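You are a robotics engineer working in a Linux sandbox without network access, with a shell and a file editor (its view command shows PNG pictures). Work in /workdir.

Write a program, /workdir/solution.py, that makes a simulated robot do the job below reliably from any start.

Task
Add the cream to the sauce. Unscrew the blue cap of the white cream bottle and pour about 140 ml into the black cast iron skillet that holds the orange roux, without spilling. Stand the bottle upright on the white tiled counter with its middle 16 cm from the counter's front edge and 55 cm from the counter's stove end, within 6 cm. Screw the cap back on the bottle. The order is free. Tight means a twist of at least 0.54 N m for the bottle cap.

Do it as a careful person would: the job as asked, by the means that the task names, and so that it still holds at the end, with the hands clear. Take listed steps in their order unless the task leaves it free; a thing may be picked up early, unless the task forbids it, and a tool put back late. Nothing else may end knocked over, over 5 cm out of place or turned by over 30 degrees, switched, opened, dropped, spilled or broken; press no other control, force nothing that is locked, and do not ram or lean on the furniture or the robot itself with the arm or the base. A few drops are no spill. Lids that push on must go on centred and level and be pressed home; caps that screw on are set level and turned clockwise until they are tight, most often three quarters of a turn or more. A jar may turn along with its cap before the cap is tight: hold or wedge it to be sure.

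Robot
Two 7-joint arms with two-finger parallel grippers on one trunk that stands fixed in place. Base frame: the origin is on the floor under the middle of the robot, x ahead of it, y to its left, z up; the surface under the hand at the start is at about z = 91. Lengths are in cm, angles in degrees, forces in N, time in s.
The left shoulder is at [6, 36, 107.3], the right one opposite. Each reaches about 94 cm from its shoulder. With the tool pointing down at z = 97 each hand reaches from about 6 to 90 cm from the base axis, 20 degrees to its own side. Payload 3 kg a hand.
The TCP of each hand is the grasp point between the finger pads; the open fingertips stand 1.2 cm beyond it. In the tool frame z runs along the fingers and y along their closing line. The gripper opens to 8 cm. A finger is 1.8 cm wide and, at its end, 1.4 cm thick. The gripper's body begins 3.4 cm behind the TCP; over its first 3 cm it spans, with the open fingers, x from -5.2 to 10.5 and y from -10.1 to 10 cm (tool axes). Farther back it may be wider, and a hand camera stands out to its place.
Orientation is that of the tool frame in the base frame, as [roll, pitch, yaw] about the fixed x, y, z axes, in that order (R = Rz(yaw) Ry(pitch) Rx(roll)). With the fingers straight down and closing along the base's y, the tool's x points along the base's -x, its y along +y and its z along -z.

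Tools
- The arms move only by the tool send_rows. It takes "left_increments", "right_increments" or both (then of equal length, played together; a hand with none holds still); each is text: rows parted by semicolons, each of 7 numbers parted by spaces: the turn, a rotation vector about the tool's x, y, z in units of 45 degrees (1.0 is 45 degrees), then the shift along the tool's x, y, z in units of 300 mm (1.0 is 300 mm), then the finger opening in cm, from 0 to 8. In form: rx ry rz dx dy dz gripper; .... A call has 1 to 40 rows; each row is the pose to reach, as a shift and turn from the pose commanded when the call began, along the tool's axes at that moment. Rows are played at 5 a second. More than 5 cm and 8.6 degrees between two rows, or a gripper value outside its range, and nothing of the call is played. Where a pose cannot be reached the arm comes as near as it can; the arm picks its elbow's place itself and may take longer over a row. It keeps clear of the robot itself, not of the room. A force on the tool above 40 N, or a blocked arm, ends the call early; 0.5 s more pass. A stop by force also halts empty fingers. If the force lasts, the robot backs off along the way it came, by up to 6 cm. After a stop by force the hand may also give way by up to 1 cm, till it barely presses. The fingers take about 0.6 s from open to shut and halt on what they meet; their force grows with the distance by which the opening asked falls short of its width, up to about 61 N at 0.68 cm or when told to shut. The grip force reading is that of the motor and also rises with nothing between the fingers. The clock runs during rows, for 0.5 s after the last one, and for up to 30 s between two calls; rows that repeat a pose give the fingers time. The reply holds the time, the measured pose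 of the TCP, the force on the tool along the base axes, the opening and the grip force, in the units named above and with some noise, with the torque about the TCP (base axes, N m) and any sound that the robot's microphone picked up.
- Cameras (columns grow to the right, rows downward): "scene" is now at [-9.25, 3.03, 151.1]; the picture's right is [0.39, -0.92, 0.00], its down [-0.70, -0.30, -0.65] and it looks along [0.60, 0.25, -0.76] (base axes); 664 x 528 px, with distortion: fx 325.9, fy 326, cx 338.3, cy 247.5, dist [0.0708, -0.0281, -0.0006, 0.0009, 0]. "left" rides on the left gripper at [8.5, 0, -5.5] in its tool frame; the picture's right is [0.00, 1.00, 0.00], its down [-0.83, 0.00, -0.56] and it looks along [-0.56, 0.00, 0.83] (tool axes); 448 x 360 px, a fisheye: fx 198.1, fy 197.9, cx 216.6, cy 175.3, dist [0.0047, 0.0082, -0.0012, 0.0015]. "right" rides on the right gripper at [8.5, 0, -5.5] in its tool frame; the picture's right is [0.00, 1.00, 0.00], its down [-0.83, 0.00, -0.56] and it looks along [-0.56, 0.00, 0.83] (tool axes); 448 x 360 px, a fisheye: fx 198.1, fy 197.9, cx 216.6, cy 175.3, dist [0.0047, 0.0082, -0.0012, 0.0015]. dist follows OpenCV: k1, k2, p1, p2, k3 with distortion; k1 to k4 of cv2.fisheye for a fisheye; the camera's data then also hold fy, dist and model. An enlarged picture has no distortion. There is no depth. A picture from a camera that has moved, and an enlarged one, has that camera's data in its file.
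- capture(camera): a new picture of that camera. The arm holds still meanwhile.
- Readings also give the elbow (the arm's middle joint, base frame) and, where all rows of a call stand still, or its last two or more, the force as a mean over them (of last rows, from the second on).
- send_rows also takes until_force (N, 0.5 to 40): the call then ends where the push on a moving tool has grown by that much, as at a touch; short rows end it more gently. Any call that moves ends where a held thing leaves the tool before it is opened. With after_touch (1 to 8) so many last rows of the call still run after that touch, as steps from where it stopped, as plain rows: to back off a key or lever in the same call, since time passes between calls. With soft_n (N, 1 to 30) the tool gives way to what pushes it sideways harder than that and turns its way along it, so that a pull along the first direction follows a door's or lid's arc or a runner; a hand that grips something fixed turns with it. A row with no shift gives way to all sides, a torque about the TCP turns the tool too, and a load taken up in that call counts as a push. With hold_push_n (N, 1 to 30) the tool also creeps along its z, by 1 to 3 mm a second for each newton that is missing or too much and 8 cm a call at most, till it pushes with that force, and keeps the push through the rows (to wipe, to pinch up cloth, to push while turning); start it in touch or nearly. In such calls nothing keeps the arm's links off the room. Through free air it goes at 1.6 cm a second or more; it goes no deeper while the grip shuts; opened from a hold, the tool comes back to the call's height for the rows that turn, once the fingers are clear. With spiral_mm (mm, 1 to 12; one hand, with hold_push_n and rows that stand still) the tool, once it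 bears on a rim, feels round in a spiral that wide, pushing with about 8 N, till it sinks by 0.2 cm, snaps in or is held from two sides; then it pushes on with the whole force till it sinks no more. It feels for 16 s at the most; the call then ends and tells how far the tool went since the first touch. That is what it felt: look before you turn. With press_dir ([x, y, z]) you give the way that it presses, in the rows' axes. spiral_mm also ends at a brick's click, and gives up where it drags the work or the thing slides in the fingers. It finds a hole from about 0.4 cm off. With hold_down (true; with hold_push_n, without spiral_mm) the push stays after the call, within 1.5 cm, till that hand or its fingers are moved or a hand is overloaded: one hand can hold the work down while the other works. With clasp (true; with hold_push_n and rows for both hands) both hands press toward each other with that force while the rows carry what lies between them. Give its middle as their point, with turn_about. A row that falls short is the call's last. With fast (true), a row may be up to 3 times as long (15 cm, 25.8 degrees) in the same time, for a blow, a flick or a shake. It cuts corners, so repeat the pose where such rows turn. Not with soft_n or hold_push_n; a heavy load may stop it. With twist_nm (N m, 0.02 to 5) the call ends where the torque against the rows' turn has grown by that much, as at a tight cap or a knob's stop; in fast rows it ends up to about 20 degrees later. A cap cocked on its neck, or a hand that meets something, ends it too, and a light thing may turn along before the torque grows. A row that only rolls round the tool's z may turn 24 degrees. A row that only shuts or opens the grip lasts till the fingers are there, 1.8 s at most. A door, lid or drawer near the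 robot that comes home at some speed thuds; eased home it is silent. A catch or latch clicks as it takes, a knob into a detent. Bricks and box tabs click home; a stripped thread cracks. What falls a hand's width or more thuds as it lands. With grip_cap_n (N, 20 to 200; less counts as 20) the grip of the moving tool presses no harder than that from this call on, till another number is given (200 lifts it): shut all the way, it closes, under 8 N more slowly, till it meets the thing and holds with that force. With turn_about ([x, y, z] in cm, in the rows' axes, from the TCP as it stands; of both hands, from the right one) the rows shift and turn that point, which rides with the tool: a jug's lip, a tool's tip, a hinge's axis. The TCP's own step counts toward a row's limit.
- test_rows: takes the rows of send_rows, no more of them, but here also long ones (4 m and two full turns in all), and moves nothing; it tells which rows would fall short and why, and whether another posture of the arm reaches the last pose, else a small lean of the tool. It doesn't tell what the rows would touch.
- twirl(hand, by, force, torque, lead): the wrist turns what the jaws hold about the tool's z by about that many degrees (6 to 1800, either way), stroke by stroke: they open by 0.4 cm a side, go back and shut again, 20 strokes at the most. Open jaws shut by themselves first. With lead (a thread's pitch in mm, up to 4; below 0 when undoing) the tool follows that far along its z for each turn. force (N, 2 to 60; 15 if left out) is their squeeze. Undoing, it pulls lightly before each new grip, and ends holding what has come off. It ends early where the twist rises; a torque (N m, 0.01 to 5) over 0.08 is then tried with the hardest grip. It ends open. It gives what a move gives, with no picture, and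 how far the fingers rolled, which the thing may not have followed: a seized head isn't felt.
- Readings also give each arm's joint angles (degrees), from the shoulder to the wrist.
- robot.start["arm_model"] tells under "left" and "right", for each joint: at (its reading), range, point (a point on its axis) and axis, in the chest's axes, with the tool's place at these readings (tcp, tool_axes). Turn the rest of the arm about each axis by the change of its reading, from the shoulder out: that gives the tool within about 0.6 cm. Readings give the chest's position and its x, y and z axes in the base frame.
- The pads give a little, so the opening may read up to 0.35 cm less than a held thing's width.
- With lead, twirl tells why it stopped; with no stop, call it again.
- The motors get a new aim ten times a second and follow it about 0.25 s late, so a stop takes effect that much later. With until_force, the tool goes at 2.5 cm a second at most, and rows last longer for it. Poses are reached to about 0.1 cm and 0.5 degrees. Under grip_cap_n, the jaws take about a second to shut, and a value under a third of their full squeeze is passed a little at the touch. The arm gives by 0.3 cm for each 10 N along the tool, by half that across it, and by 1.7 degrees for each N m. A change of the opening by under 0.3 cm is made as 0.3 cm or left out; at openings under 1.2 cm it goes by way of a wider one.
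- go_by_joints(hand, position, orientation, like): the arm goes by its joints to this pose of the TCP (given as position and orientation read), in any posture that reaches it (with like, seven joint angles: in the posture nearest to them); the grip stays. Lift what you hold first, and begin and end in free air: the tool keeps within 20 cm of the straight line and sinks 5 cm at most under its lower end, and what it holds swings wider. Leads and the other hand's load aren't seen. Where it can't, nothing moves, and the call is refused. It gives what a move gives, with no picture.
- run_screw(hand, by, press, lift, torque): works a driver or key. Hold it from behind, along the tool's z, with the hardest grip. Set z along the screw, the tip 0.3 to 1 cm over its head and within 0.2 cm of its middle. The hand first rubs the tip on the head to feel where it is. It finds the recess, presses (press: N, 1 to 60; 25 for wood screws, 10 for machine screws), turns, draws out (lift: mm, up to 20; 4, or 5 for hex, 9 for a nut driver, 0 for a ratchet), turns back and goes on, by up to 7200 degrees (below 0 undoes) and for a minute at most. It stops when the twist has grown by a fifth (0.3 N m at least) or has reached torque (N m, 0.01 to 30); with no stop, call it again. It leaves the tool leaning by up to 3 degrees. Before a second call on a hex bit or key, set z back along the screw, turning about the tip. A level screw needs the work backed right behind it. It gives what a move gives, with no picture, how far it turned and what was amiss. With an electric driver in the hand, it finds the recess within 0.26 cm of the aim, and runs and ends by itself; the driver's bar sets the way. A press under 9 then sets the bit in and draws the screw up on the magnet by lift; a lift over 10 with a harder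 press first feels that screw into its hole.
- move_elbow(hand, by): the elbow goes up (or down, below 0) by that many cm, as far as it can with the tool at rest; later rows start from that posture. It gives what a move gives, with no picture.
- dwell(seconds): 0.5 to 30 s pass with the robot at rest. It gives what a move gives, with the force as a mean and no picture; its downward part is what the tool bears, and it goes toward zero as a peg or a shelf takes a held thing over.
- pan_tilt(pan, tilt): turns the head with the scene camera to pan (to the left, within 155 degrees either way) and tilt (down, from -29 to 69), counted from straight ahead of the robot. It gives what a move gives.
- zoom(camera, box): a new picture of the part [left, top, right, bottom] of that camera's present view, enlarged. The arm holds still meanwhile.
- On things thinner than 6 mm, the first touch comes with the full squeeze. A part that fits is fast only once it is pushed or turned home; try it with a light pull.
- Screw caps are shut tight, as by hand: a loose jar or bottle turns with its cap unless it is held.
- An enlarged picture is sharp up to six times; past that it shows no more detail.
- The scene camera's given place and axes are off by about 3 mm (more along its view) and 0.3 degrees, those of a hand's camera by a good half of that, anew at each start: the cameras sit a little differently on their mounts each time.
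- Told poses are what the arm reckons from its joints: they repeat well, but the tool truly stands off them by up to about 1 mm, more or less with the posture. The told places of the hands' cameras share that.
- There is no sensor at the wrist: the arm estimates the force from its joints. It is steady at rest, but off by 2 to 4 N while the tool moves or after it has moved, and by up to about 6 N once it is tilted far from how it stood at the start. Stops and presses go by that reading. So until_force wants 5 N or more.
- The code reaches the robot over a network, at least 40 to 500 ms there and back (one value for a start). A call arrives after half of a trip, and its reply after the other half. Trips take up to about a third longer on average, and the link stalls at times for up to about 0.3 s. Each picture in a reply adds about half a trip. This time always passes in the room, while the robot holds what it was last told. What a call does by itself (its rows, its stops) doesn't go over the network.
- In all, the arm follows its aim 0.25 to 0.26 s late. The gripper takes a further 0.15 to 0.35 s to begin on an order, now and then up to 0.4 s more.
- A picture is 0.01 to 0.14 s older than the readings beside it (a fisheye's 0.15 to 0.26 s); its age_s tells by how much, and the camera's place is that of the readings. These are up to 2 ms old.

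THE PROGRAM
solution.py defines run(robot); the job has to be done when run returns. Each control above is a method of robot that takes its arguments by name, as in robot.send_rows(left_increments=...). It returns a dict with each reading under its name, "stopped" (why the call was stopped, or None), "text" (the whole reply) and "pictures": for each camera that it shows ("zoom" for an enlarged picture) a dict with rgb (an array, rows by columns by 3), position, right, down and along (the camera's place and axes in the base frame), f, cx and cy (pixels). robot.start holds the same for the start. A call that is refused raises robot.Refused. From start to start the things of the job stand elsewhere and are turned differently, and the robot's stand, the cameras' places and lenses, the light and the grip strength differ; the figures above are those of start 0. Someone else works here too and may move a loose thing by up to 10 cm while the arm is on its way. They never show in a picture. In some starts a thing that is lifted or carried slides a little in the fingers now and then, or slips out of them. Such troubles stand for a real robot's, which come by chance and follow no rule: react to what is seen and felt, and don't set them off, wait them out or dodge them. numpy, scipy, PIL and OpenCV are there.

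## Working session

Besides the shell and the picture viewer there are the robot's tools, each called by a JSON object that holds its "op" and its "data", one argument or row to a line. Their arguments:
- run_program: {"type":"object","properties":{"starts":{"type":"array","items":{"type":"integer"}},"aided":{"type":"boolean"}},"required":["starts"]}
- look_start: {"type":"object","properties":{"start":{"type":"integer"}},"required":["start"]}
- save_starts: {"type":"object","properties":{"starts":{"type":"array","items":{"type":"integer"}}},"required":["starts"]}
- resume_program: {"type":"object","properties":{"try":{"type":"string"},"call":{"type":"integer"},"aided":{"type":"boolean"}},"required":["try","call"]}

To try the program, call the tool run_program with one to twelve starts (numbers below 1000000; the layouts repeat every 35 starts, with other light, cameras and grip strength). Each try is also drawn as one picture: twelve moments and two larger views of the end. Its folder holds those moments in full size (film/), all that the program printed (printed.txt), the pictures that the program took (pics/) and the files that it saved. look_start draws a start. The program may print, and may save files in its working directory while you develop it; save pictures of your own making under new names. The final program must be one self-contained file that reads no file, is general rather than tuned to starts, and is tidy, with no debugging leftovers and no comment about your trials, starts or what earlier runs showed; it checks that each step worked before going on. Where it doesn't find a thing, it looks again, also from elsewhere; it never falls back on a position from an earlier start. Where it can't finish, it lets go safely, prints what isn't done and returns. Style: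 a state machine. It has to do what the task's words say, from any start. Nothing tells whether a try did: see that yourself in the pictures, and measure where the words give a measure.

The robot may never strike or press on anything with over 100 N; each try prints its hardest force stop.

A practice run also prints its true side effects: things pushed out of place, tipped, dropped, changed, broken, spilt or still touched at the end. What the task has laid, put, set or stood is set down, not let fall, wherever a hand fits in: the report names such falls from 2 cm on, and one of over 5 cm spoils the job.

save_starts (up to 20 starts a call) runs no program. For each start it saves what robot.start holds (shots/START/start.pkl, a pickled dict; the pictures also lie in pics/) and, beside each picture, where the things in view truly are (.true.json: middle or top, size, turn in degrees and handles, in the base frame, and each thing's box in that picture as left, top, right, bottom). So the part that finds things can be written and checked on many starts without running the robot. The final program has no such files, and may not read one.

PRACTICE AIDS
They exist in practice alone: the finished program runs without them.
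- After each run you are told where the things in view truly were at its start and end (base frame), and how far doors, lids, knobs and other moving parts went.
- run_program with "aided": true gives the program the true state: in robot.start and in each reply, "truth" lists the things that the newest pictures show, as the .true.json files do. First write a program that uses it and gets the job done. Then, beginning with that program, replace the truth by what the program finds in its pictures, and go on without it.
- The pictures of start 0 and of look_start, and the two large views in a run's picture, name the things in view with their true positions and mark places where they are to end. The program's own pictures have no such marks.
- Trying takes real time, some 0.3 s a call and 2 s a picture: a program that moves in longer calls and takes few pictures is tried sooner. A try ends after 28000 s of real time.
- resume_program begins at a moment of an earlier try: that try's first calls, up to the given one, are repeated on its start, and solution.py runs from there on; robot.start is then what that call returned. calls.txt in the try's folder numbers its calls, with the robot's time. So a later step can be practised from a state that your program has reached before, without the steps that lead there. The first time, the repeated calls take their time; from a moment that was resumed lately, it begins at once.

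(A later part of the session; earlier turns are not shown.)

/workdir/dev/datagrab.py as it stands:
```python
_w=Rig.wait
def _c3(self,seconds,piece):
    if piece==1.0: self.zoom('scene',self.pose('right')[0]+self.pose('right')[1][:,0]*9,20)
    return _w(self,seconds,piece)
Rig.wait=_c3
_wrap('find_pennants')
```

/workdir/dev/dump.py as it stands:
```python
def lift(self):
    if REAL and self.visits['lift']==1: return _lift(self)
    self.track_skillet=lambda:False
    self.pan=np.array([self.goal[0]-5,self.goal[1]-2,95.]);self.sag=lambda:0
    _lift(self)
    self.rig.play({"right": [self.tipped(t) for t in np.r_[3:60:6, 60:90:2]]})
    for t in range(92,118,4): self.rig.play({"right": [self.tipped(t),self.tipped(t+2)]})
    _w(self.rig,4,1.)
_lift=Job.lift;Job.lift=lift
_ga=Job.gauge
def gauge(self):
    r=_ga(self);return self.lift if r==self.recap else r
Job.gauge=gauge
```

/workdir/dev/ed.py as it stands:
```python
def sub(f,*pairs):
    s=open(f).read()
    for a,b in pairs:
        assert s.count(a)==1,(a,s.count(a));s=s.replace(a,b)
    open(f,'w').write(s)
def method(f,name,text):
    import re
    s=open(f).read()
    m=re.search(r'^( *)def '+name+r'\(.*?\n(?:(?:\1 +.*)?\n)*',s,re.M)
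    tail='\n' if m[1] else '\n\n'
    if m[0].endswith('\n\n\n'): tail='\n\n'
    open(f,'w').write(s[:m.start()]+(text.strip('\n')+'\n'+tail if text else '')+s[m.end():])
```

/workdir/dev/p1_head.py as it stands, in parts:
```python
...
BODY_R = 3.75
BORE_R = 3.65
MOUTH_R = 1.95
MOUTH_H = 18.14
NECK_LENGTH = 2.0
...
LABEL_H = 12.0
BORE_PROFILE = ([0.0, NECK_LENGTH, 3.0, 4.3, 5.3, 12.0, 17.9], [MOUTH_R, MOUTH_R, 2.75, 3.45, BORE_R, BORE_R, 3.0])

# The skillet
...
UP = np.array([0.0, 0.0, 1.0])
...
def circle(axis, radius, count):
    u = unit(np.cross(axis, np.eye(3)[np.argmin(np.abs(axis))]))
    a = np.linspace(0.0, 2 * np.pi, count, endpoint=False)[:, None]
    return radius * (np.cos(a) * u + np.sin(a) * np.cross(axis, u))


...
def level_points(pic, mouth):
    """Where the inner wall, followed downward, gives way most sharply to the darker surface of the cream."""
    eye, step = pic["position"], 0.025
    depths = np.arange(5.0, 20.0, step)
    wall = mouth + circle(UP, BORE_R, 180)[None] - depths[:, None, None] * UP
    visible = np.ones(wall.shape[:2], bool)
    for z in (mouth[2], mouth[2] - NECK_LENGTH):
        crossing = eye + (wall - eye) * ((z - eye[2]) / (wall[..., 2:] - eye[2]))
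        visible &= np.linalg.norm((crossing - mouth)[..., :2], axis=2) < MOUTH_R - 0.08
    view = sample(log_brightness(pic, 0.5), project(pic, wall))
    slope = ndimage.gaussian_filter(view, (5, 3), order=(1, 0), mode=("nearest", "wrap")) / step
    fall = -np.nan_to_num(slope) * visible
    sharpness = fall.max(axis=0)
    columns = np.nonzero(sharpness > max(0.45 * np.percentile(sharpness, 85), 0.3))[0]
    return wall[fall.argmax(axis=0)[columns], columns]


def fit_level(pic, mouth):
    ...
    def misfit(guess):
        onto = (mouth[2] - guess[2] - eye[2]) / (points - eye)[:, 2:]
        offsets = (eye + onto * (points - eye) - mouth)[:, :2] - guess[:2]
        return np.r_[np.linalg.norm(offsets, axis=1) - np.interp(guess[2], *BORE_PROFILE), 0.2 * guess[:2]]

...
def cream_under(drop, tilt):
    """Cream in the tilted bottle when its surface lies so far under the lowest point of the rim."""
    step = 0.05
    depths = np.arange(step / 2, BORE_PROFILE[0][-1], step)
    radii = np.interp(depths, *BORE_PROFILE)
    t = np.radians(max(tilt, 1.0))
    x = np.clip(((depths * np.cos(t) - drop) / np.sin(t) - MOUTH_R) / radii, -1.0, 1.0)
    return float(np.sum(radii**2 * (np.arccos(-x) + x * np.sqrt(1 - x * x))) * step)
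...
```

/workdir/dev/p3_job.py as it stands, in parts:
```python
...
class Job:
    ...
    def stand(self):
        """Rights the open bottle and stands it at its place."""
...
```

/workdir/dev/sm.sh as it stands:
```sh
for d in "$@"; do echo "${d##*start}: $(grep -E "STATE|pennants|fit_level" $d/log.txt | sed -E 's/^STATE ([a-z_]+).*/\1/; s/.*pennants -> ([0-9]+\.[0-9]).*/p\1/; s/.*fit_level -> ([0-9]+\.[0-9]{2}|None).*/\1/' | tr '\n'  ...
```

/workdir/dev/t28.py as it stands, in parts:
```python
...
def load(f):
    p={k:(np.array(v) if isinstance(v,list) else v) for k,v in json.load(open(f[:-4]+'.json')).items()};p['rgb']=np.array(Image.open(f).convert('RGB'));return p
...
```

```bash
cd /workdir; awk '/STATE pour/,/STATE recap/' runs/021_start14/log.txt | cut -c1-220 | head -50; echo; awk '/STATE pour/,/STATE recap/' runs/022_start42/log.txt | cut -c1-220 | head -70
```

```text
STATE pour 06:03:11 t 102.7 {'cap': array([ 38.41, -15.  , 108.67]), 'mouth_in_hand': array([11.65, -0.07,  0.42]), 'mouth_error': array([0.08, 0.01, 0.17]), 'full': 263.89, 'left_over': 263.89, 'brim': 0.4}
  #40 send_rows t=106.2 wall=13 {}
       left [38.1, 36.06, 118.9] z [-0.01 -0.   -1.  ] F [-0.8, -0.2, -0.2] T [-0.06, -0.08, 0.05] w 4.65 28.7 q [  7 -43  -5 140  -3  84  14] el [-10.  39. 136.]
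  #41 capture t=None wall=12 {'camera': 'right'}
       truth crema bottle [38.1, -14.8, 100.0] yaw -19.0 tilt 0
       truth cast iron skillet [34.2, 21.7, 93.5] yaw 96.0 tilt 0
       truth bottle cap [38.1, 36.0, 118.4] yaw -16.0 tilt 1
  #42 send_rows t=108.5 wall=7 {}
       right [38.17, -15.21, 106.3] z [-0.17  0.98 -0.  ] F [-0.5, -1.0, -2.5] T [0.13, 0.05, 0.01] w 7.36 61.0 q [  9 -12 -10 156  80  94  35] el [  8. -37. 140.]
  #43 capture t=None wall=3 {'camera': 'right'}
       truth crema bottle [38.1, -14.8, 108.8] yaw -19.0 tilt 0
       truth cast iron skillet [34.2, 21.7, 93.5] yaw 96.0 tilt 0
       truth bottle cap [38.1, 36.0, 118.4] yaw -16.0 tilt 0
  #44 send_rows t=110.8 wall=7 {}
       right [49.54, -23.12, 106.25] z [ 0.18  0.98 -0.  ] F [-1.1, -0.1, 0.2] T [-0.21, 0.05, 0.09] w 7.36 60.9 q [  4  -4 -15 148  89  89  36] el [ 12. -38. 139.]
  #45 capture t=None wall=4 {'camera': 'right'}
       truth crema bottle [49.6, -22.7, 108.8] yaw -40.0 tilt 0
       truth cast iron skillet [34.2, 21.7, 93.5] yaw 96.0 tilt 0
       truth bottle cap [38.1, 36.0, 118.4] yaw -16.0 tilt 0
  #46 pan_tilt t=112.0 wall=3 {'pan': 24.075498255078834, 'tilt': 52.0}
  #47 capture t=None wall=7 {'camera': 'scene'}
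       truth crema bottle [49.6, -22.7, 108.8] yaw -40.0 tilt 0
       truth cast iron skillet [34.2, 21.7, 93.5] yaw 96.0 tilt 0
       truth bottle cap [38.1, 36.0, 118.4] yaw -16.0 tilt 0
     fit_skillet -> (array([35.25, 15.75, 95.5 ]), np.float64(96.0)) [0.5400000214576721]
  #48 send_rows t=118.5 wall=55 {}
       right [49.59, -23.12, 104.0] z [ 0.17  0.98 -0.  ] F [-0.9, -1.1, 1.1] T [-0.26, -0.02, -0.06] w 7.36 60.5 q [  4  -1 -14 147  89  90 -57] el [ 14. -38. 139.]
  #49 dwell t=120.1 wall=42 {'seconds': 1.0}
  #50 dwell t=121.7 wall=38 {'seconds': 1.0}
  #51 dwell t=123.3 wall=35 {'seconds': 1.0}
  #52 dwell t=124.8 wall=37 {'seconds': 0.9000000000000028}
STATE stand 06:07:34 t 124.8 {'cap': array([ 38.41, -15.  , 108.67]), 'mouth_in_hand': array([11.65, -0.07,  0.42]), 'mouth_error': array([0.08, 0.01, 0.17]), 'full': 263.89, 'left_over': 123.89, 'tilt': 90.44, 'brim': 0
  #53 send_rows t=129.9 wall=127 {}
       right [38.63, -15.24, 106.35] z [-0.18  0.98 -0.  ] F [1.2, -1.4, -0.4] T [0.06, -0.04, 0.25] w 7.35 59.7 q [  8 -11  -9 155  80  95  35] el [  8. -37. 140.]
  #54 capture t=None wall=10 {'camera': 'right'}
       truth crema bottle [38.5, -14.9, 108.9] yaw -19.0 tilt 0
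       truth cast iron skillet [34.2, 21.7, 93.5] yaw 96.0 tilt 0
       truth bottle cap [38.1, 36.0, 118.4] yaw -16.0 tilt 0
  #55 send_rows t=136.4 wall=29 {'until_force': 8}
       right [38.61, -15.29, 97.49] z [-0.18  0.98  0.  ] F [-0.9, -0.7, 0.8] T [-0.03, -0.02, 0.08] w 7.35 60.0 q [  8   5  -8 153  80  94  22] el [ 17. -36. 138.]
       !! ["stopped in row 29 (right hand): the force on the tool changed by as much as was asked; the commanded pose now lies on the row's line, as far along as the tool got"]
STATE gauge 06:10:20 t 136.4 {'cap': array([ 38.41, -15.  , 108.67]), 'mouth_in_hand': array([11.65, -0.07,  0.42]), 'mouth_error': array([0.08, 0.01, 0.17]), 'full': 263.89, 'left_over': 123.89, 'tilt': 90.44, 'brim': 0
  #56 send_rows t=140.0 wall=23 {}
       left [44.37, -13.86, 113.62] z [-0.  0. -1.] F [0.3, -0.1, -0.3] T [0.06, 0.12, 0.03] w 4.65 28.5 q [25 14 32 93 -8 75 67] el [ 18.  26. 136.]
  #57 zoom t=None wall=8 {'camera': 'left', 'box': [144, 48, 288, 163]}
       truth crema bottle [38.5, -14.9, 100.1] yaw -19.0 tilt 0
       truth cast iron skillet [34.2, 21.7, 93.5] yaw 96.0 tilt 0
       truth bottle cap [44.3, -13.9, 113.1] yaw -16.0 tilt 0
     fit_mouth -> [ 38.62 -14.81 109.28] []
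  #58 dwell t=145.9 wall=15 {'seconds': 5.0}

STATE pour 06:33:31 t 111.5 {'cap': array([ 37.75, -10.68, 108.67]), 'mouth_in_hand': array([11.56,  0.15,  0.55]), 'mouth_error': array([-0.29,  0.07,  0.15]), 'full': 325.78, 'left_over': 325.78, 'brim': 0.4}
  #45 send_rows t=118.1 wall=113 {}
       right [52.25, 13.0, 104.0] z [ 0.17  0.99 -0.01] F [-2.6, 0.8, -2.4] T [0.11, -0.1, -0.2] w 7.14 66.5 q [ 36  16   1 122 129  61 -57] el [ 19. -26. 135.]
  #46 zoom t=None wall=30 {'camera': 'scene', 'box': [302, 117, 498, 273]}
  #47 dwell t=119.8 wall=168 {'seconds': 1.0}
  #48 dwell t=121.4 wall=104 {'seconds': 1.0}
  #49 dwell t=123.0 wall=100 {'seconds': 1.0}
  #50 dwell t=124.4 wall=80 {'seconds': 0.7999999999999943}
STATE stand 06:43:27 t 124.4 {'cap': array([ 37.75, -10.68, 108.67]), 'mouth_in_hand': array([11.56,  0.15,  0.55]), 'mouth_error': array([-0.29,  0.07,  0.15]), 'full': 325.78, 'left_over': 185.78, 'tilt': 86.92, 'brim'
  #51 send_rows t=128.6 wall=76 {}
       right [52.16, 12.97, 106.27] z [0.18 0.98 0.  ] F [-0.2, 0.6, -0.2] T [0.01, -0.02, 0.04] w 7.14 66.0 q [ 33  14   5 123 128  59  32] el [ 19. -27. 136.]
  #52 capture t=None wall=4 {'camera': 'right'}
     find_pennants -> 5.5 []
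  #53 send_rows t=131.9 wall=8 {}
       right [38.01, -10.74, 106.35] z [-0.17  0.98 -0.  ] F [-1.0, 0.0, -0.7] T [0.05, -0.06, -0.08] w 7.14 66.2 q [ 16 -12  -9 156  87  90  36] el [  8. -37. 140.]
  #54 send_rows t=138.2 wall=16 {'until_force': 8}
       right [38.01, -10.74, 97.62] z [-0.17  0.98 -0.  ] F [-0.2, -0.2, -0.8] T [0.13, -0.01, 0.07] w 7.14 66.2 q [ 16   4  -9 154  88  91  22] el [ 16. -34. 138.]
       !! ["stopped in row 28 (right hand): the force on the tool changed by as much as was asked; the commanded pose now lies on the row's line, as far along as the tool got"]
STATE check_hold 06:45:11 t 138.2 {'cap': array([ 37.75, -10.68, 108.67]), 'mouth_in_hand': array([11.52,  0.15,  0.55]), 'mouth_error': array([-0.29,  0.07,  0.15]), 'full': 325.78, 'left_over': 185.78, 'tilt': 86.92, '
  #55 send_rows t=141.5 wall=7 {}
       left [44.01, -9.12, 113.61] z [ 0.  0. -1.] F [-0.1, -0.3, 0.5] T [0.08, 0.05, -0.15] w 4.74 26.4 q [ 24   6  28 102  -3  72  62] el [ 14.  28. 138.]
  #56 zoom t=None wall=5 {'camera': 'left', 'box': [144, 47, 289, 163]}
     fit_mouth -> [ 37.84  -9.98 109.27] []
STATE gauge 06:45:23 t 141.5 {'cap': array([ 37.75, -10.68, 108.67]), 'mouth_in_hand': array([11.55,  0.25,  0.63]), 'mouth_error': array([-0.29,  0.07,  0.15]), 'full': 325.78, 'left_over': 185.78, 'tilt': 86.92, 'brim'
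  #57 dwell t=147.4 wall=9 {'seconds': 5.0}
  #58 dwell t=149.7 wall=4 {'seconds': 1.7}
  #59 send_rows t=151.2 wall=5 {}
       left [46.2, -8.49, 107.72] z [ 0.  0. -1.] F [0.9, 0.0, -0.1] T [0.03, 0.23, -0.19] w 4.74 27.5 q [ 23  10  27 106  -5  65  61] el [ 16.  28. 137.]
  #60 zoom t=None wall=3 {'camera': 'left', 'box': [25, 0, 406, 306]}
     fit_level -> 12.447046512568871 [(array([-0.01, -0.21, 12.45]), 123, 141)]
  #61 send_rows t=152.8 wall=2 {}
       left [46.28, -8.42, 107.63] z [-0.01 -0.   -1.  ] F [1.0, -0.5, -0.6] T [0.09, 0.2, -0.21] w 4.74 26.5 q [ 23  10  26 106  -4  65  61] el [ 16.  28. 137.]
  #62 zoom t=None wall=2 {'camera': 'left', 'box': [21, 0, 404, 307]}
     fit_level -> 12.44451340606362 [(array([-0.02, -0.2 , 12.44]), 135, 155)]
  #63 send_rows t=154.4 wall=2 {}
       left [46.25, -8.58, 107.41] z [ 0.  0. -1.] F [1.0, -0.6, -0.4] T [0.07, 0.2, -0.22] w 4.74 26.7 q [ 23  10  26 106  -5  65  61] el [ 16.  28. 137.]
  #64 zoom t=None wall=2 {'camera': 'left', 'box': [14, 0, 428, 332]}
     fit_level -> 12.460401159080314 [(array([-0.  , -0.18, 12.46]), 133, 151)]
STATE recap 06:45:53 t 154.4 {'cap': array([ 37.75, -10.68, 108.67]), 'mouth_in_hand': array([11.55,  0.25,  0.63]), 'mouth_error': array([-0.29,  0.07,  0.15]), 'full': 325.78, 'left_over': 185.73, 'tilt': 86.92, 'brim'
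```

```bash
cd /workdir; cat > dev/t29.py <<'E'
import glob,pickle,re,numpy as np,sys
for d in sorted(sum([glob.glob(a) for a in sys.argv[1:]],[])):
    log=open(d+'/log.txt').read()
    t=re.findall(r"STATE stand.*'tilt': ([0-9.]+)",log)
    if not t: continue
    a,b=log.split('STATE pour',1)
    lv=lambda s:[float(x) for x in re.findall(r'fit_level -> ([0-9.]+)',s)]
    d0=np.median(lv(a)[:3]);d1=np.median(lv(b)[:3]) if lv(b) else np.nan
    for f in sorted(glob.glob(d+'/z_*.pkl')):
        z=pickle.load(open(f,'rb'))
        if z['who'][0]=='_c3':
            p,A=z['poses']['right'];m=np.degrees(np.arccos(A[2,0]))
            print(d,t[0],'meas %.2f err %.2f'%(m,m-float(t[0])),'depth %.2f drop %.2f'%(d0,d1-d0),p.round(1));break
E
python3 dev/t29.py 'runs/022_*' 'runs/023_*'; ls runs/021_start14 | head -30; sed -n 45,55p runs/021_start14/calls.txt | cut -c1-200
```

```text
runs/022_start37 85.45 meas 85.10 err -0.35 depth 8.44 drop 3.23 [ 50.2  -0.5 104. ]
runs/022_start38 86.77 meas 86.70 err -0.07 depth 9.03 drop 3.22 [ 44.5  16.2 104. ]
runs/022_start39 90.98 meas 90.80 err -0.18 depth 10.78 drop 3.25 [ 50.3  -3.5 104. ]
runs/022_start40 87.21 meas 87.20 err -0.01 depth 9.22 drop 3.20 [ 52.   12.2 104. ]
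runs/022_start41 89.49 meas 89.70 err 0.21 depth 10.19 drop 3.31 [ 49.1   8.2 104. ]
runs/022_start42 86.92 meas 87.00 err 0.08 depth 9.09 drop 3.35 [ 52.2  13.  104. ]
runs/022_start43 87.99 meas 87.90 err -0.09 depth 9.56 drop 3.27 [ 47.    1.2 104. ]
runs/022_start44 85.71 meas 85.50 err -0.21 depth 8.56 drop 3.15 [ 42.5   4.2 104. ]
runs/022_start45 89.67 meas 89.50 err -0.17 depth 10.26 drop 3.08 [ 48.4   5.2 104. ]
runs/022_start46 90.42 meas 90.30 err -0.12 depth 10.56 drop 3.13 [ 49.3   6.  104. ]
runs/023_start39 90.95 meas 90.70 err -0.25 depth 10.77 drop 3.19 [ 50.3  -3.5 103.9]
runs/023_start41 89.41 meas 89.60 err 0.19 depth 10.15 drop 3.28 [ 49.    8.5 104. ]
runs/023_start42 86.92 meas 86.80 err -0.12 depth 9.09 drop 3.20 [ 52.2  13.  104. ]
runs/023_start44 85.65 meas 85.40 err -0.25 depth 8.53 drop 3.07 [ 42.5   4.3 104. ]
calls.txt
film
film.png
log.txt
pics
printed.txt
r_041.pkl
r_043.pkl
r_045.pkl
r_054.pkl
solution.py
z_001.pkl
z_003.pkl
z_005.pkl
z_016.pkl
z_018.pkl
z_028.pkl
z_030.pkl
z_032.pkl
z_036.pkl
z_057.pkl
z_061.pkl
z_065.pkl
z_069.pkl
z_073.pkl
z_077.pkl
z_079.pkl
z_081.pkl
z_082.pkl
z_092.pkl
45 110.9 s capture
46 112.0 s pan_tilt
47 112.1 s capture
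48 118.5 s send_rows
49 120.1 s dwell
50 121.7 s dwell
51 123.3 s dwell
52 124.8 s dwell
53 129.9 s send_rows
54 130.0 s capture
55 136.4 s send_rows
```

```bash
cd /workdir; for r in 021_start14 022_start42; do echo == $r; grep -nE "^(POUR|HOLD|BRIM|TRAVEL|DRAIN)" runs/$r/solution.py | tr '\n' ' '; awk '/    def tipped/,/# ---- moves/' runs/$r/solution.py | head -9; awk '/    def pour\(/,/    def recap/' runs/$r/solution.py | head -48; done
```

```text
== 021_start14
17:POURS = 3 18:POUR_TIME = 6.0 19:DRAIN_TIME = 25.0 32:BRIM = 0.4 52:HOLD_H = 6.5 53:HOLD_DEPTH = 0.45 54:HOLD_HEADING = 100.0 57:TRAVEL_H = 15.3 58:POUR_H = 13.0 59:POUR_HEADING = 80.0 1112:POURS=1     def tipped(self, tilt):
        """The right hand behind the skillet, rolled so that the bottle tips toward its middle."""
        ahead = level_dir(POUR_HEADING)
        behind = self.pan - (self.mouth_in_hand[0] + 5.2) * level_dir(POUR_HEADING + 90) - 3.4 * ahead
        height = np.interp(tilt, [50.0, 82.0], [TRAVEL_H, POUR_H])
        return at_height(behind, COUNTER_Z + height), turn(ahead, -tilt) @ tool_axes(POUR_HEADING, 0.0)

    # ---- moves
    def pour(self):
        """Tips the bottle over the skillet to the tilt at which it keeps back all but the dose."""
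        rig = self.rig
        if self.tilt:
            self.brim = brentq(lambda brim: cream_under(-brim, self.tilt) - self.left_over, -3.0, 5.0)
        tilt = brentq(lambda tilt: cream_under(-self.brim, tilt) - max(self.full - DOSE, 10.0), 5.0, 175.0)
        rig.move("left", (at_height(rig.pose("left")[0], 117.0), self.rest("left")[1]), self.rest("left"))
        here, axes = rig.pose("right")
        self.aloft, self.placed, self.tilt = True, False, None
        rig.move("right", (at_height(here, COUNTER_Z + TRAVEL_H), axes), step=2.0)
        rig.move("right", self.tipped(0.0), step=3.0, swing=6.0)
        if self.track_skillet():
            rig.move("right", self.tipped(0.0), step=3.0)
        rig.play({"right": [self.tipped(t) for t in np.r_[3:tilt - 40:6, tilt - 38:tilt + 1:2]]})
        self.left_over, self.pours = self.full - DOSE, self.pours + 1
        rig.wait(POUR_TIME, piece=1.0)
        self.tilt = tilt
        return self.stand

    def stand(self):
        """Rights the open bottle and stands it at its place."""
        rig = self.rig
        here, axes = rig.pose("right")
        tilt = np.degrees(np.arccos(min(axes[2, 0], 1.0)))
        self.aloft = True
        if tilt > 10:
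            righting = [self.tipped(t) for t in np.linspace(tilt, 0.0, 10)[1:]]
            self.drained_at = rig.readings["t"] + DRAIN_TIME
        else:
            righting = [(at_height(here, COUNTER_Z + TRAVEL_H), axes)]
        axes = tool_axes(HOLD_HEADING, 0.0)
        over = at_height(self.spot() - axes @ self.mouth_in_hand, COUNTER_Z + TRAVEL_H)
        rig.move("right", *righting, (over, axes), step=3.0, swing=6.0)
        self.set_down("right", MOUTH_H - self.mouth_in_hand[0])
        self.note_mouth(self.mouth())
        self.aloft, self.placed = False, True
        return self.gauge

    def recap(self):
== 022_start42
17:POURS = 3 18:POUR_TIME = 6.0 19:DRAIN_TIME = 25.0 32:BRIM = 0.4 53:HOLD_H = 6.5 54:HOLD_DEPTH = 0.45 55:HOLD_HEADING = 100.0 59:TRAVEL_H = 15.3 60:POUR_H = 13.0 61:POUR_HEADING = 80.0     def tipped(self, tilt):
        """The right hand behind the skillet, rolled so that the bottle tips toward its middle."""
        ahead = level_dir(POUR_HEADING)
        behind = self.pan - (self.mouth_in_hand[0] + 5.2) * level_dir(POUR_HEADING + 90) - 3.4 * ahead
        height = np.interp(tilt, [50.0, 82.0], [TRAVEL_H, POUR_H])
        return at_height(behind, COUNTER_Z + height), turn(ahead, -tilt) @ tool_axes(POUR_HEADING, 0.0)

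    # ---- moves
    def pour(self):
        """Tips the bottle over the skillet to the tilt at which it keeps back all but the dose."""
        if self.tilt:
            self.brim = brentq(lambda brim: cream_under(-brim, self.tilt) - self.left_over, -3.0, 5.0)
            self.tilt = None
        tilt = brentq(lambda tilt: cream_under(-self.brim, tilt) - max(self.full - DOSE, 10.0), 5.0, 175.0)
        self.rig.play({"right": [self.tipped(t) for t in np.r_[3:tilt - 40:6, tilt - 38:tilt + 1:2]]})
        self.left_over, self.pours = self.full - DOSE, self.pours + 1
        self.rig.wait(POUR_TIME, piece=1.0)
        self.tilt = tilt
        return self.stand

    def stand(self):
        """Rights the open bottle and stands it at its place."""
        rig = self.rig
        self.aloft = True
        tilt = np.degrees(np.arccos(min(rig.pose("right")[1][2, 0], 1.0)))
        if tilt > 10:
            self.drained_at = rig.readings["t"] + DRAIN_TIME
            rig.move("right", *map(self.tipped, np.linspace(tilt, 0.0, 10)[1:]), step=3.0, swing=6.0)
        (here, axes), end_axes = rig.pose("right"), tool_axes(HOLD_HEADING, 0.0)
        high = COUNTER_Z + TRAVEL_H + max(self.sag(), 0.0)
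        over = at_height(self.spot() - end_axes @ self.mouth_in_hand, high)
        if gap(here, over) > 3:
            rig.move("right", (at_height(here, high), axes), (over, end_axes), step=3.0, swing=6.0)
        self.set_down("right", MOUTH_H - self.mouth_in_hand[0])
        self.note_mouth(self.mouth())
        self.aloft, self.placed = False, True
        return self.check_hold

    def recap(self):
```

```bash
cd /workdir/dev; cat > t30.py <<'E'
exec(open('p1_head.py').read())
data=[(10.77,270,90.70,13.96,155),(10.15,295,89.6,13.42,172),(9.09,334,86.8,12.29,216),(8.53,357,85.4,11.58,248)]
for name,prof in (('old',BORE_PROFILE),('cyl',([0.0, 2, 3.0, 4.3, 5.3, 17.73], [1.95,1.95, 2.7, 3.35, 3.52,3.52]))):
    BORE_PROFILE=prof;print(name)
    for d0,v0,t,d1,v1 in data:
        print(' %.0f/%d  %.0f/%d'%(cream_under(d0,0),v0,cream_under(d1,0),v1),'brim by truth %.2f by level %.2f'%(brentq(lambda b:cream_under(-b,t)-v1,-3,5),brentq(lambda b:cream_under(-b,t)-cream_under(d1,0),-3,5)))
E
python3 t30.py
```

```text
old
 256/270  127/155 brim by truth 0.75 by level 0.47
 281/295  147/172 brim by truth 0.72 by level 0.49
 326/334  192/216 brim by truth 0.66 by level 0.44
 349/357  222/248 brim by truth 0.71 by level 0.47
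cyl
 270/270  146/155 brim by truth 0.77 by level 0.68
 294/295  167/172 brim by truth 0.74 by level 0.70
 336/334  211/216 brim by truth 0.67 by level 0.63
 358/357  239/248 brim by truth 0.72 by level 0.64
```

```bash
cd /workdir/dev; python3 - <<'E'
from ed import *
sub('p1_head.py',
("BORE_R = 3.65\n","BORE_R = 3.52\nWALL_R = 3.65\n"),
("BRIM = 0.4\n","BRIM = 0.7\n"),
("BORE_PROFILE = ([0.0, NECK_LENGTH, 3.0, 4.3, 5.3, 12.0, 17.9], [MOUTH_R, MOUTH_R, 2.75, 3.45, BORE_R, BORE_R, 3.0])\n",
"""
# Depths under the bottle's rim and the radii there: of the room for cream, and of its surface as seen from above
BORE_PROFILE = ([0.0, NECK_LENGTH, 3.0, 4.3, 5.3, 17.73], [MOUTH_R, MOUTH_R, 2.7, 3.35, BORE_R, BORE_R])
SURFACE_PROFILE = ([4.3, 5.3, 12.0, 17.9], [3.45, WALL_R, WALL_R, 3.0])
"""),
("circle(UP, BORE_R, 180)","circle(UP, WALL_R, 180)"),
("np.interp(guess[2], *BORE_PROFILE)","np.interp(guess[2], *SURFACE_PROFILE)"))
E
grep -n "BORE_R\|WALL_R" p*.py | grep -v old; (cat p1_head.py p2_rig.py p3_job.py p9_dev.py datagrab.py dump.py; echo REAL=True) > ../solution.py; python3 -c "
import ast;ast.parse(open('../solution.py').read())"
```

```text
p1_head.py:28:BORE_R = 3.52
p1_head.py:29:WALL_R = 3.65
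p1_head.py:42:BORE_PROFILE = ([0.0, NECK_LENGTH, 3.0, 4.3, 5.3, 17.73], [MOUTH_R, MOUTH_R, 2.7, 3.35, BORE_R, BORE_R])
p1_head.py:43:SURFACE_PROFILE = ([4.3, 5.3, 12.0, 17.9], [3.45, WALL_R, WALL_R, 3.0])
p1_head.py:401:    wall = mouth + circle(UP, WALL_R, 180)[None] - depths[:, None, None] * UP
```

{"op": "run_program", "data": {
  "starts": [39,41,42,44],
  "aided": true
}}

```text
start 39: the program ran to its end; ended at 181 s after 83 calls; force stops 0; side effects: crema tipped; spilled 137 ml or g; crema is still touched; crema/cap is still touched; something was spilt; picture: runs/026_start39/film.png
truly, at the start (base frame, cm): crema bottle middle [92.6, -7.9, 101.2], turned -86.0 degrees; cast iron skillet middle [33.9, 9.3, 93.5], turned 92.0 degrees; front counter top [35.0, -47.0, 91.0], turned -90.0 degrees; prep bowl middle [55.5, -44.2, 93.2], turned -60.0 degrees; prep bowl middle [55.9, -28.5, 93.2], turned -90.0 degrees; pasta bowl middle [71.4, -35.3, 94.5], turned -90.0 degrees; garlic clove middle [56.4, -43.4, 91.9], turned 120.0 degrees; garlic clove middle [54.3, -43.8, 91.9], turned -120.0 degrees; garlic clove middle [55.7, -45.4, 91.9], turned 0.0 degrees; pasta bowl middle [71.4, -35.3, 93.3], turned -90.0 degrees; cooker dial middle [66.8, -57.4, 97.7], turned to 0.0 degrees (shut 0.0, open 120.0); glass lid middle [82.2, -57.4, 110.0], turned -90.0 degrees; stoneware crock middle [82.3, -57.4, 101.2], turned -90.0 degrees; prep bowl middle [57.0, -60.5, 93.2], turned -20.0 degrees; shrimp piece middle [68.1, -13.1, 93.6], turned -61.0 degrees; shrimp piece middle [70.2, -13.8, 93.6], turned -115.0 degrees
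truly, at the end (base frame, cm): crema bottle middle [48.2, -28.2, 103.5], turned -162.0 degrees; cast iron skillet middle [33.9, 9.3, 93.5], turned 92.0 degrees; front counter top [35.0, -47.0, 91.0], turned -90.0 degrees; bottle cap middle [37.9, 36.0, 118.6], turned -16.0 degrees; prep bowl middle [55.9, -28.5, 93.2], turned -90.0 degrees; prep bowl middle [55.5, -44.2, 93.2], turned -60.0 degrees; garlic clove middle [56.4, -43.4, 91.9], turned 120.0 degrees; garlic clove middle [55.7, -45.4, 91.9], turned 0.0 degrees; pasta bowl middle [71.4, -35.3, 94.5], turned -90.0 degrees; pasta bowl middle [71.4, -35.3, 93.3], turned -90.0 degrees; shrimp piece middle [68.1, -13.1, 93.6], turned -61.0 degrees; shrimp piece middle [67.4, -10.9, 93.5], turned -102.0 degrees; shrimp piece middle [70.2, -13.8, 93.6], turned -115.0 degrees; shrimp piece middle [68.6, -10.8, 94.5], turned -121.0 degrees; shrimp piece middle [70.9, -12.6, 94.4], turned -104.0 degrees; shrimp piece middle [73.0, -13.6, 93.6], turned -179.0 degrees
truly, parts that move: cooker dial turns from 0 (shut) to 120 (open) degrees: 0 at the start, 0 to 0 on the way, 0 at the end; stove oven dial turns from 0 (shut) to 260 (open) degrees: 0 at the start, 0 to 0 on the way, 0 at the end; top drawer slides from 0 (shut) to 475 (open) mm: 0 at the start, 0 to 0 on the way, 0 at the end
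Poured about 133 ml.
Not done: screwing the cap on.
Not done: standing the bottle at its place.

start 41: the program ran to its end; ended at 178 s after 78 calls; force stops 0; side effects: crema tipped; spilled 158 ml or g; crema is still touched; crema/cap is still touched; something was spilt; picture: runs/026_start41/film.png
truly, at the start (base frame, cm): crema bottle middle [92.7, 7.1, 101.2], turned -86.0 degrees; cast iron skillet middle [33.3, 20.8, 93.5], turned 85.0 degrees; front counter top [35.0, -32.0, 91.0], turned -90.0 degrees; glass lid middle [82.2, -42.4, 110.0], turned -90.0 degrees; prep bowl middle [55.5, -29.2, 93.2], turned -60.0 degrees; cooker dial middle [66.8, -42.4, 97.7], turned to 0.0 degrees (shut 0.0, open 120.0); garlic clove middle [56.4, -28.4, 91.9], turned 120.0 degrees; garlic clove middle [54.3, -28.8, 91.9], turned -120.0 degrees; prep bowl middle [55.9, -13.5, 93.2], turned -90.0 degrees; garlic clove middle [55.7, -30.4, 91.9], turned 0.0 degrees; pasta bowl middle [71.4, -20.3, 94.5], turned -90.0 degrees; pasta bowl middle [71.4, -20.3, 93.3], turned -90.0 degrees; sausage slice middle [64.5, 22.6, 93.5], turned -23.0 degrees; stoneware crock middle [82.3, -42.4, 101.2], turned -90.0 degrees; sausage slice middle [67.9, 24.9, 94.1], turned -156.0 degrees; prep bowl middle [57.0, -45.5, 93.2], turned -20.0 degrees
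truly, at the end (base frame, cm): crema bottle middle [46.9, -12.6, 102.8], turned -74.0 degrees; cast iron skillet middle [33.3, 20.8, 93.5], turned 85.0 degrees; front counter top [35.0, -32.0, 91.0], turned -90.0 degrees; bottle cap middle [37.9, 35.9, 118.8], turned -177.0 degrees; prep bowl middle [55.9, -13.4, 93.2], turned -89.0 degrees; prep bowl middle [55.5, -29.2, 93.2], turned -60.0 degrees; garlic clove middle [56.4, -28.4, 91.9], turned 120.0 degrees; garlic clove middle [55.7, -30.4, 91.9], turned 0.0 degrees; pasta bowl middle [71.4, -20.3, 94.5], turned -90.0 degrees; pasta bowl middle [71.4, -20.3, 93.3], turned -90.0 degrees; shrimp piece middle [68.1, 1.9, 93.6], turned -61.0 degrees; shrimp piece middle [67.4, 4.1, 93.5], turned -102.0 degrees; shrimp piece middle [70.2, 1.2, 93.6], turned -115.0 degrees; shrimp piece middle [68.6, 4.2, 94.5], turned -121.0 degrees; shrimp piece middle [70.9, 2.4, 94.4], turned -104.0 degrees; shrimp piece middle [73.0, 1.4, 93.6], turned -179.0 degrees
truly, parts that move: cooker dial turns from 0 (shut) to 120 (open) degrees: 0 at the start, 0 to 0 on the way, 0 at the end
Poured about 144 ml.
Not done: screwing the cap on.
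Not done: standing the bottle at its place.

start 42: the program ran to its end; ended at 181 s after 78 calls; force stops 0; side effects: crema tipped; spilled 200 ml or g; crema is still touched; crema/cap is still touched; something was spilt; picture: runs/026_start42/film.png
truly, at the start (base frame, cm): crema bottle middle [92.6, 2.1, 101.2], turned -86.0 degrees; cast iron skillet middle [35.6, 25.7, 93.5], turned 94.0 degrees; front counter top [35.0, -37.0, 91.0], turned -90.0 degrees; sausage slice middle [64.5, 17.7, 93.5], turned -23.0 degrees; sausage slice middle [67.9, 19.9, 94.1], turned -156.0 degrees; sausage slice middle [69.8, 21.2, 94.7], turned -47.0 degrees; sausage slice middle [67.2, 19.5, 93.4], turned 44.0 degrees; sausage slice middle [67.6, 23.6, 93.4], turned 111.0 degrees; sausage half slice middle [66.1, 15.6, 93.4], turned 100.0 degrees; sausage slice middle [68.8, 15.3, 94.1], turned 3.0 degrees; sausage slice middle [70.2, 18.1, 94.2], turned -64.0 degrees; sausage slice middle [69.1, 27.1, 93.4], turned -173.0 degrees; sausage slice middle [71.5, 24.2, 94.1], turned 70.0 degrees; sausage half slice middle [65.6, 11.2, 93.5], turned -178.0 degrees; sausage slice middle [72.7, 18.9, 94.9], turned -114.0 degrees; sausage slice middle [70.9, 24.5, 93.4], turned -148.0 degrees
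truly, at the end (base frame, cm): crema bottle middle [46.9, -17.6, 102.8], turned -74.0 degrees; cast iron skillet middle [35.6, 25.7, 93.5], turned 94.0 degrees; front counter top [35.0, -37.0, 91.0], turned -90.0 degrees; bottle cap middle [38.0, 36.0, 118.9], turned -168.0 degrees; prep bowl middle [56.0, -18.4, 93.2], turned -89.0 degrees; prep bowl middle [55.5, -34.2, 93.2], turned -60.0 degrees; garlic clove middle [56.5, -33.4, 91.9], turned 120.0 degrees; garlic clove middle [55.7, -35.4, 91.9], turned 0.0 degrees; pasta bowl middle [71.4, -25.3, 94.5], turned -90.0 degrees; pasta bowl middle [71.4, -25.3, 93.3], turned -90.0 degrees; shrimp piece middle [68.1, -3.1, 93.6], turned -61.0 degrees; shrimp piece middle [67.4, -0.8, 93.5], turned -102.0 degrees; shrimp piece middle [70.2, -3.8, 93.6], turned -115.0 degrees; shrimp piece middle [68.6, -0.7, 94.5], turned -121.0 degrees; shrimp piece middle [70.9, -2.6, 94.4], turned -104.0 degrees; shrimp piece middle [73.0, -3.6, 93.6], turned -179.0 degrees
truly, parts that move: cooker dial turns from 0 (shut) to 120 (open) degrees: 0 at the start, 0 to 0 on the way, 0 at the end; stove oven dial turns from 0 (shut) to 260 (open) degrees: 0 at the start, 0 to 0 on the way, 0 at the end
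Poured about 133 ml.
Not done: screwing the cap on.
Not done: standing the bottle at its place.

start 44: the program ran to its end; ended at 178 s after 78 calls; force stops 0; side effects: crema tipped; spilled 217 ml or g; crema is still touched; crema/cap is still touched; something was spilt; picture: runs/026_start44/film.png
truly, at the start (base frame, cm): crema bottle middle [87.7, 2.1, 101.2], turned -86.0 degrees; cast iron skillet middle [26.8, 16.5, 93.5], turned 89.0 degrees; front counter top [30.0, -37.0, 91.0], turned -90.0 degrees; prep bowl middle [50.9, -18.5, 93.2], turned -90.0 degrees; prep bowl middle [50.5, -34.2, 93.2], turned -60.0 degrees; garlic clove middle [49.3, -33.8, 91.9], turned -120.0 degrees; garlic clove middle [51.4, -33.4, 91.9], turned 120.0 degrees; garlic clove middle [50.7, -35.4, 91.9], turned 0.0 degrees; pasta bowl middle [66.4, -25.3, 94.5], turned -90.0 degrees; pasta bowl middle [66.4, -25.3, 93.3], turned -90.0 degrees; cooker dial middle [61.8, -47.4, 97.7], turned to 0.0 degrees (shut 0.0, open 120.0); sausage slice middle [64.8, 21.2, 94.7], turned -47.0 degrees; sausage slice middle [62.9, 19.9, 94.1], turned -156.0 degrees; sausage slice middle [59.5, 17.6, 93.5], turned -23.0 degrees; sausage slice middle [63.8, 15.3, 94.1], turned 3.0 degrees; sausage slice middle [62.2, 19.5, 93.4], turned 44.0 degrees
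truly, at the end (base frame, cm): crema bottle middle [41.7, -17.1, 102.9], turned -75.0 degrees; cast iron skillet middle [26.8, 16.5, 93.5], turned 89.0 degrees; front counter top [30.0, -37.0, 91.0], turned -90.0 degrees; bottle cap middle [38.2, 36.1, 118.6], turned -129.0 degrees; prep bowl middle [51.2, -18.3, 93.2], turned -88.0 degrees; garlic clove middle [49.3, -33.8, 91.9], turned -120.0 degrees; prep bowl middle [50.5, -34.2, 93.2], turned -60.0 degrees; garlic clove middle [51.4, -33.4, 91.9], turned 120.0 degrees; garlic clove middle [50.7, -35.4, 91.9], turned 0.0 degrees; pasta bowl middle [66.4, -25.3, 94.5], turned -90.0 degrees; pasta bowl middle [66.4, -25.3, 93.3], turned -90.0 degrees; shrimp piece middle [63.1, -3.1, 93.6], turned -61.0 degrees; shrimp piece middle [62.4, -0.8, 93.5], turned -102.0 degrees; shrimp piece middle [65.2, -3.8, 93.6], turned -115.0 degrees; shrimp piece middle [63.6, -0.8, 94.5], turned -121.0 degrees; shrimp piece middle [65.9, -2.6, 94.4], turned -104.0 degrees
truly, parts that move: cooker dial turns from 0 (shut) to 120 (open) degrees: 0 at the start, 0 to 0 on the way, 0 at the end
Poured about 145 ml.
Not done: screwing the cap on.
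Not done: standing the bottle at its place.
```

```bash
cd /workdir/dev; sed -i 's/^BRIM = 0.7$/BRIM = 0.72/' p1_head.py; cat nopour.py; cd ..; bash dev/sm.sh runs/026_*; python3 dev/t29.py 'runs/026_*'; python3 - <<'E'
import pickle,glob
for s in range(0,8):
    try:
        d=pickle.load(open(f'/workdir/shots/{s}/start.pkl','rb'));print(s,d['left_position'],d['right_position'])
    except Exception as e: print(s,e)
E
```

```text
DOSE = -1.0
Job.dosed = property(lambda self: self.full is not None)
39: .. .. gauge 10.76 10.82 10.79 lift p5.5 p5.4 pour stand p5.7 check_hold regrip gauge 14.21 14.20 14.21 lift 
41: .. .. gauge 10.14 10.16 10.13 lift p5.6 p5.4 pour stand p5.4 check_hold gauge 13.84 13.84 13.84 lift 
42: .. .. gauge 9.11 9.10 9.07 lift p5.6 p5.7 pour stand p5.7 check_hold gauge 12.53 12.51 12.48 lift 
44: .. .. gauge 8.61 8.53 8.52 lift p5.5 p5.5 pour stand p5.5 check_hold gauge 12.32 12.26 12.26 lift 
runs/026_start39 91.79 meas 91.70 err -0.09 depth 10.79 drop 3.42 [ 50.4  -3.5 104. ]
runs/026_start41 90.32 meas 90.30 err -0.02 depth 10.14 drop 3.70 [ 49.    8.2 104. ]
runs/026_start42 88.08 meas 87.90 err -0.18 depth 9.10 drop 3.42 [ 52.2  13.  104. ]
runs/026_start44 86.89 meas 87.10 err 0.21 depth 8.53 drop 3.74 [ 42.6   4.2 104. ]
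0 [52.29, 25.03, 127.41] [49.17, -19.23, 133.21]
1 [46.73, 13.01, 128.2] [54.51, -24.6, 126.28]
2 [61.89, 21.53, 124.2] [52.2, -22.36, 128.01]
3 [50.56, 30.08, 129.83] [55.92, -18.12, 126.6]
4 [45.11, 17.85, 130.12] [49.85, -29.14, 127.97]
5 [46.55, 13.61, 130.03] [45.34, -17.4, 130.52]
6 [58.35, 25.69, 129.48] [47.01, -12.14, 127.46]
7 [43.61, 21.31, 133.19] [50.49, -22.3, 130.4]
```

```bash
cd /workdir; grep -l "STATE recover" runs/*/log.txt | tr '\n' ' '; echo; for d in $(grep -l "STATE recover" runs/*/log.txt); do echo == $d; grep -B4 -m1 "STATE recover" $d | grep -v truth | cut -c1-250; done
```

```text
runs/016_start3/log.txt runs/016_start9/log.txt runs/020_start21/log.txt runs/020_start22/log.txt runs/022_start36/log.txt runs/022_start40/log.txt 
== runs/016_start3/log.txt
       !! ["stopped in row 9 (left hand): the force on the tool changed by as much as was asked; the commanded pose now lies on the row's line, as far along as the tool got"]
  #54 send_rows t=157.4 wall=14 {'hold_push_n': 6, 'spiral_mm': 4}
       left [33.28, -10.48, 109.38] z [ 0.01  0.   -1.  ] F [0.6, 4.6, -2.6] T [-0.64, 0.05, 0.19] w 4.68 29.5 q [ 25  -3  34 118   1  64  69] el [  9.  30. 139.]
       !! ['the left tool went since the first touch: [-0.15, -0.11, -0.81]', 'stopped in row 3 (left hand): it sank and bears again, or is held from two sides; the commanded pose is now the measured one']
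STATE recover 04:34:30 t 157.4 {'cap': array([ 33.59, -10.53, 108.67]), 'mouth_in_hand': array([11.6 ,  0.06,  0.49]), 'mouth_error': array([ 0.09, -0.2 ,  0.3 ]), 'cap_in_hand': (array([-0.02, -0.13,  0.12]), array([-0.03, -0.01, -1.  ])), 'full': 3
== runs/016_start9/log.txt
       !! ["stopped in row 9 (left hand): the force on the tool changed by as much as was asked; the commanded pose now lies on the row's line, as far along as the tool got"]
  #54 send_rows t=162.7 wall=13 {'hold_push_n': 6, 'spiral_mm': 4}
       left [33.17, -9.79, 109.44] z [ 0.   -0.01 -1.  ] F [-4.5, 2.1, 3.9] T [-0.17, -0.45, 0.08] w 4.72 29.5 q [ 28  -4  30 120   3  64  68] el [  8.  30. 139.]
       !! ['the left tool went since the first touch: [0.02, 0.14, -0.82]', 'stopped in row 3 (left hand): it sank and bears again, or is held from two sides; the commanded pose is now the measured one']
STATE recover 04:34:36 t 162.7 {'cap': array([ 32.7 , -10.55, 108.67]), 'mouth_in_hand': array([11.28, -0.03,  0.58]), 'mouth_error': array([-0.03,  0.16,  0.08]), 'cap_in_hand': (array([-0.04,  0.05,  0.42]), array([-0.02, -0.01, -1.  ])), 'full': 3
== runs/020_start21/log.txt
       left [37.92, 37.46, 119.11] z [ 0.    0.01 -1.  ] F [0.6, -0.9, 0.2] T [0.05, -0.06, 0.11] w 4.69 30.3 q [  6 -44  -6 140  -5  84  12] el [-10.  39. 136.]
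  #35 send_rows t=108.7 wall=10 {}
       right [38.31, -14.97, 106.61] z [-0.18  0.98  0.  ] F [3.2, 0.3, 2.9] T [-0.08, -0.23, 0.37] w 5.88 57.2 q [ 10 -12 -10 156  80  95  35] el [  8. -37. 140.]
       !! ['stopped in row 8 (right hand): the held thing left the tool; the commanded pose is now the measured one']
STATE recover 05:30:22 t 108.7 {'cap': array([ 38.1 , -14.81, 108.67]), 'mouth_in_hand': array([11.66, -0.05,  0.37]), 'mouth_error': array([-0.21,  0.11,  0.28]), 'full': 295.85, 'left_over': 295.85, 'brim': 0.4}
== runs/020_start22/log.txt
       right [37.83, -10.55, 106.2] z [-0.17  0.99  0.  ] F [-1.1, 2.9, -1.5] T [0.11, 0.03, -0.06] w 7.23 54.2 q [ 18 -12 -10 156  88  89  35] el [  8. -37. 140.]
  #42 send_rows t=141.8 wall=12 {}
       right [38.0, -10.41, 102.67] z [-0.17  0.99  0.01] F [-1.9, 2.1, 3.3] T [-0.22, 0.06, -0.08] w 7.23 54.3 q [ 18  -5 -10 155  88  91  29] el [ 12. -36. 140.]
       !! ['stops so far: 1, the hardest at 44 N', 'stopped in row 6 (right hand): the force on the tool passed its limit at 44 N (the readings are from after the stop); the commanded pose is now the measured one']
STATE recover 05:42:15 t 141.8 {'cap': array([ 38.07, -10.5 , 108.67]), 'mouth_in_hand': array([11.65,  0.  ,  0.35]), 'mouth_error': array([-0.12, -0.22,  0.31]), 'full': 275.95, 'left_over': 135.95, 'tilt': 89.72, 'brim': 0.4}
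== runs/022_start36/log.txt
     fit_skillet -> (array([33. , 12. , 95.5]), np.float64(88.0)) [0.5899999737739563]
  #10 send_rows t=17.8 wall=5 {}
       right [91.67, -3.23, 113.46] z [ 0.84  0.55 -0.  ] F [-3.1, -1.6, 2.4] T [-0.03, -0.05, -0.3] w 4.03 0.0 q [ 23  57  -1  43 132  14  48] el [ 35. -24. 118.]
       !! ['stopped in row 6 (right hand): the held thing left the tool; the commanded pose is now the measured one']
STATE recover 06:24:58 t 17.8 {'cap': array([ 92.79,  -3.13, 109.87]), 'brim': 0.4}
== runs/022_start40/log.txt
     fit_skillet -> (array([36.  , 18.25, 95.5 ]), np.float64(268.0)) [0.47999998927116394]
  #10 send_rows t=20.4 wall=5 {}
       right [91.48, -3.21, 113.25] z [ 0.84  0.55 -0.  ] F [4.5, 1.3, -0.3] T [0.02, -0.09, 0.06] w 4.08 0.1 q [ 24  56  -2  45 134  15  46] el [ 34. -24. 118.]
       !! ['stopped in row 5 (right hand): the held thing left the tool; the commanded pose is now the measured one']
STATE recover 06:27:01 t 20.4 {'cap': array([ 92.5 ,  -3.18, 109.6 ]), 'brim': 0.4}
```

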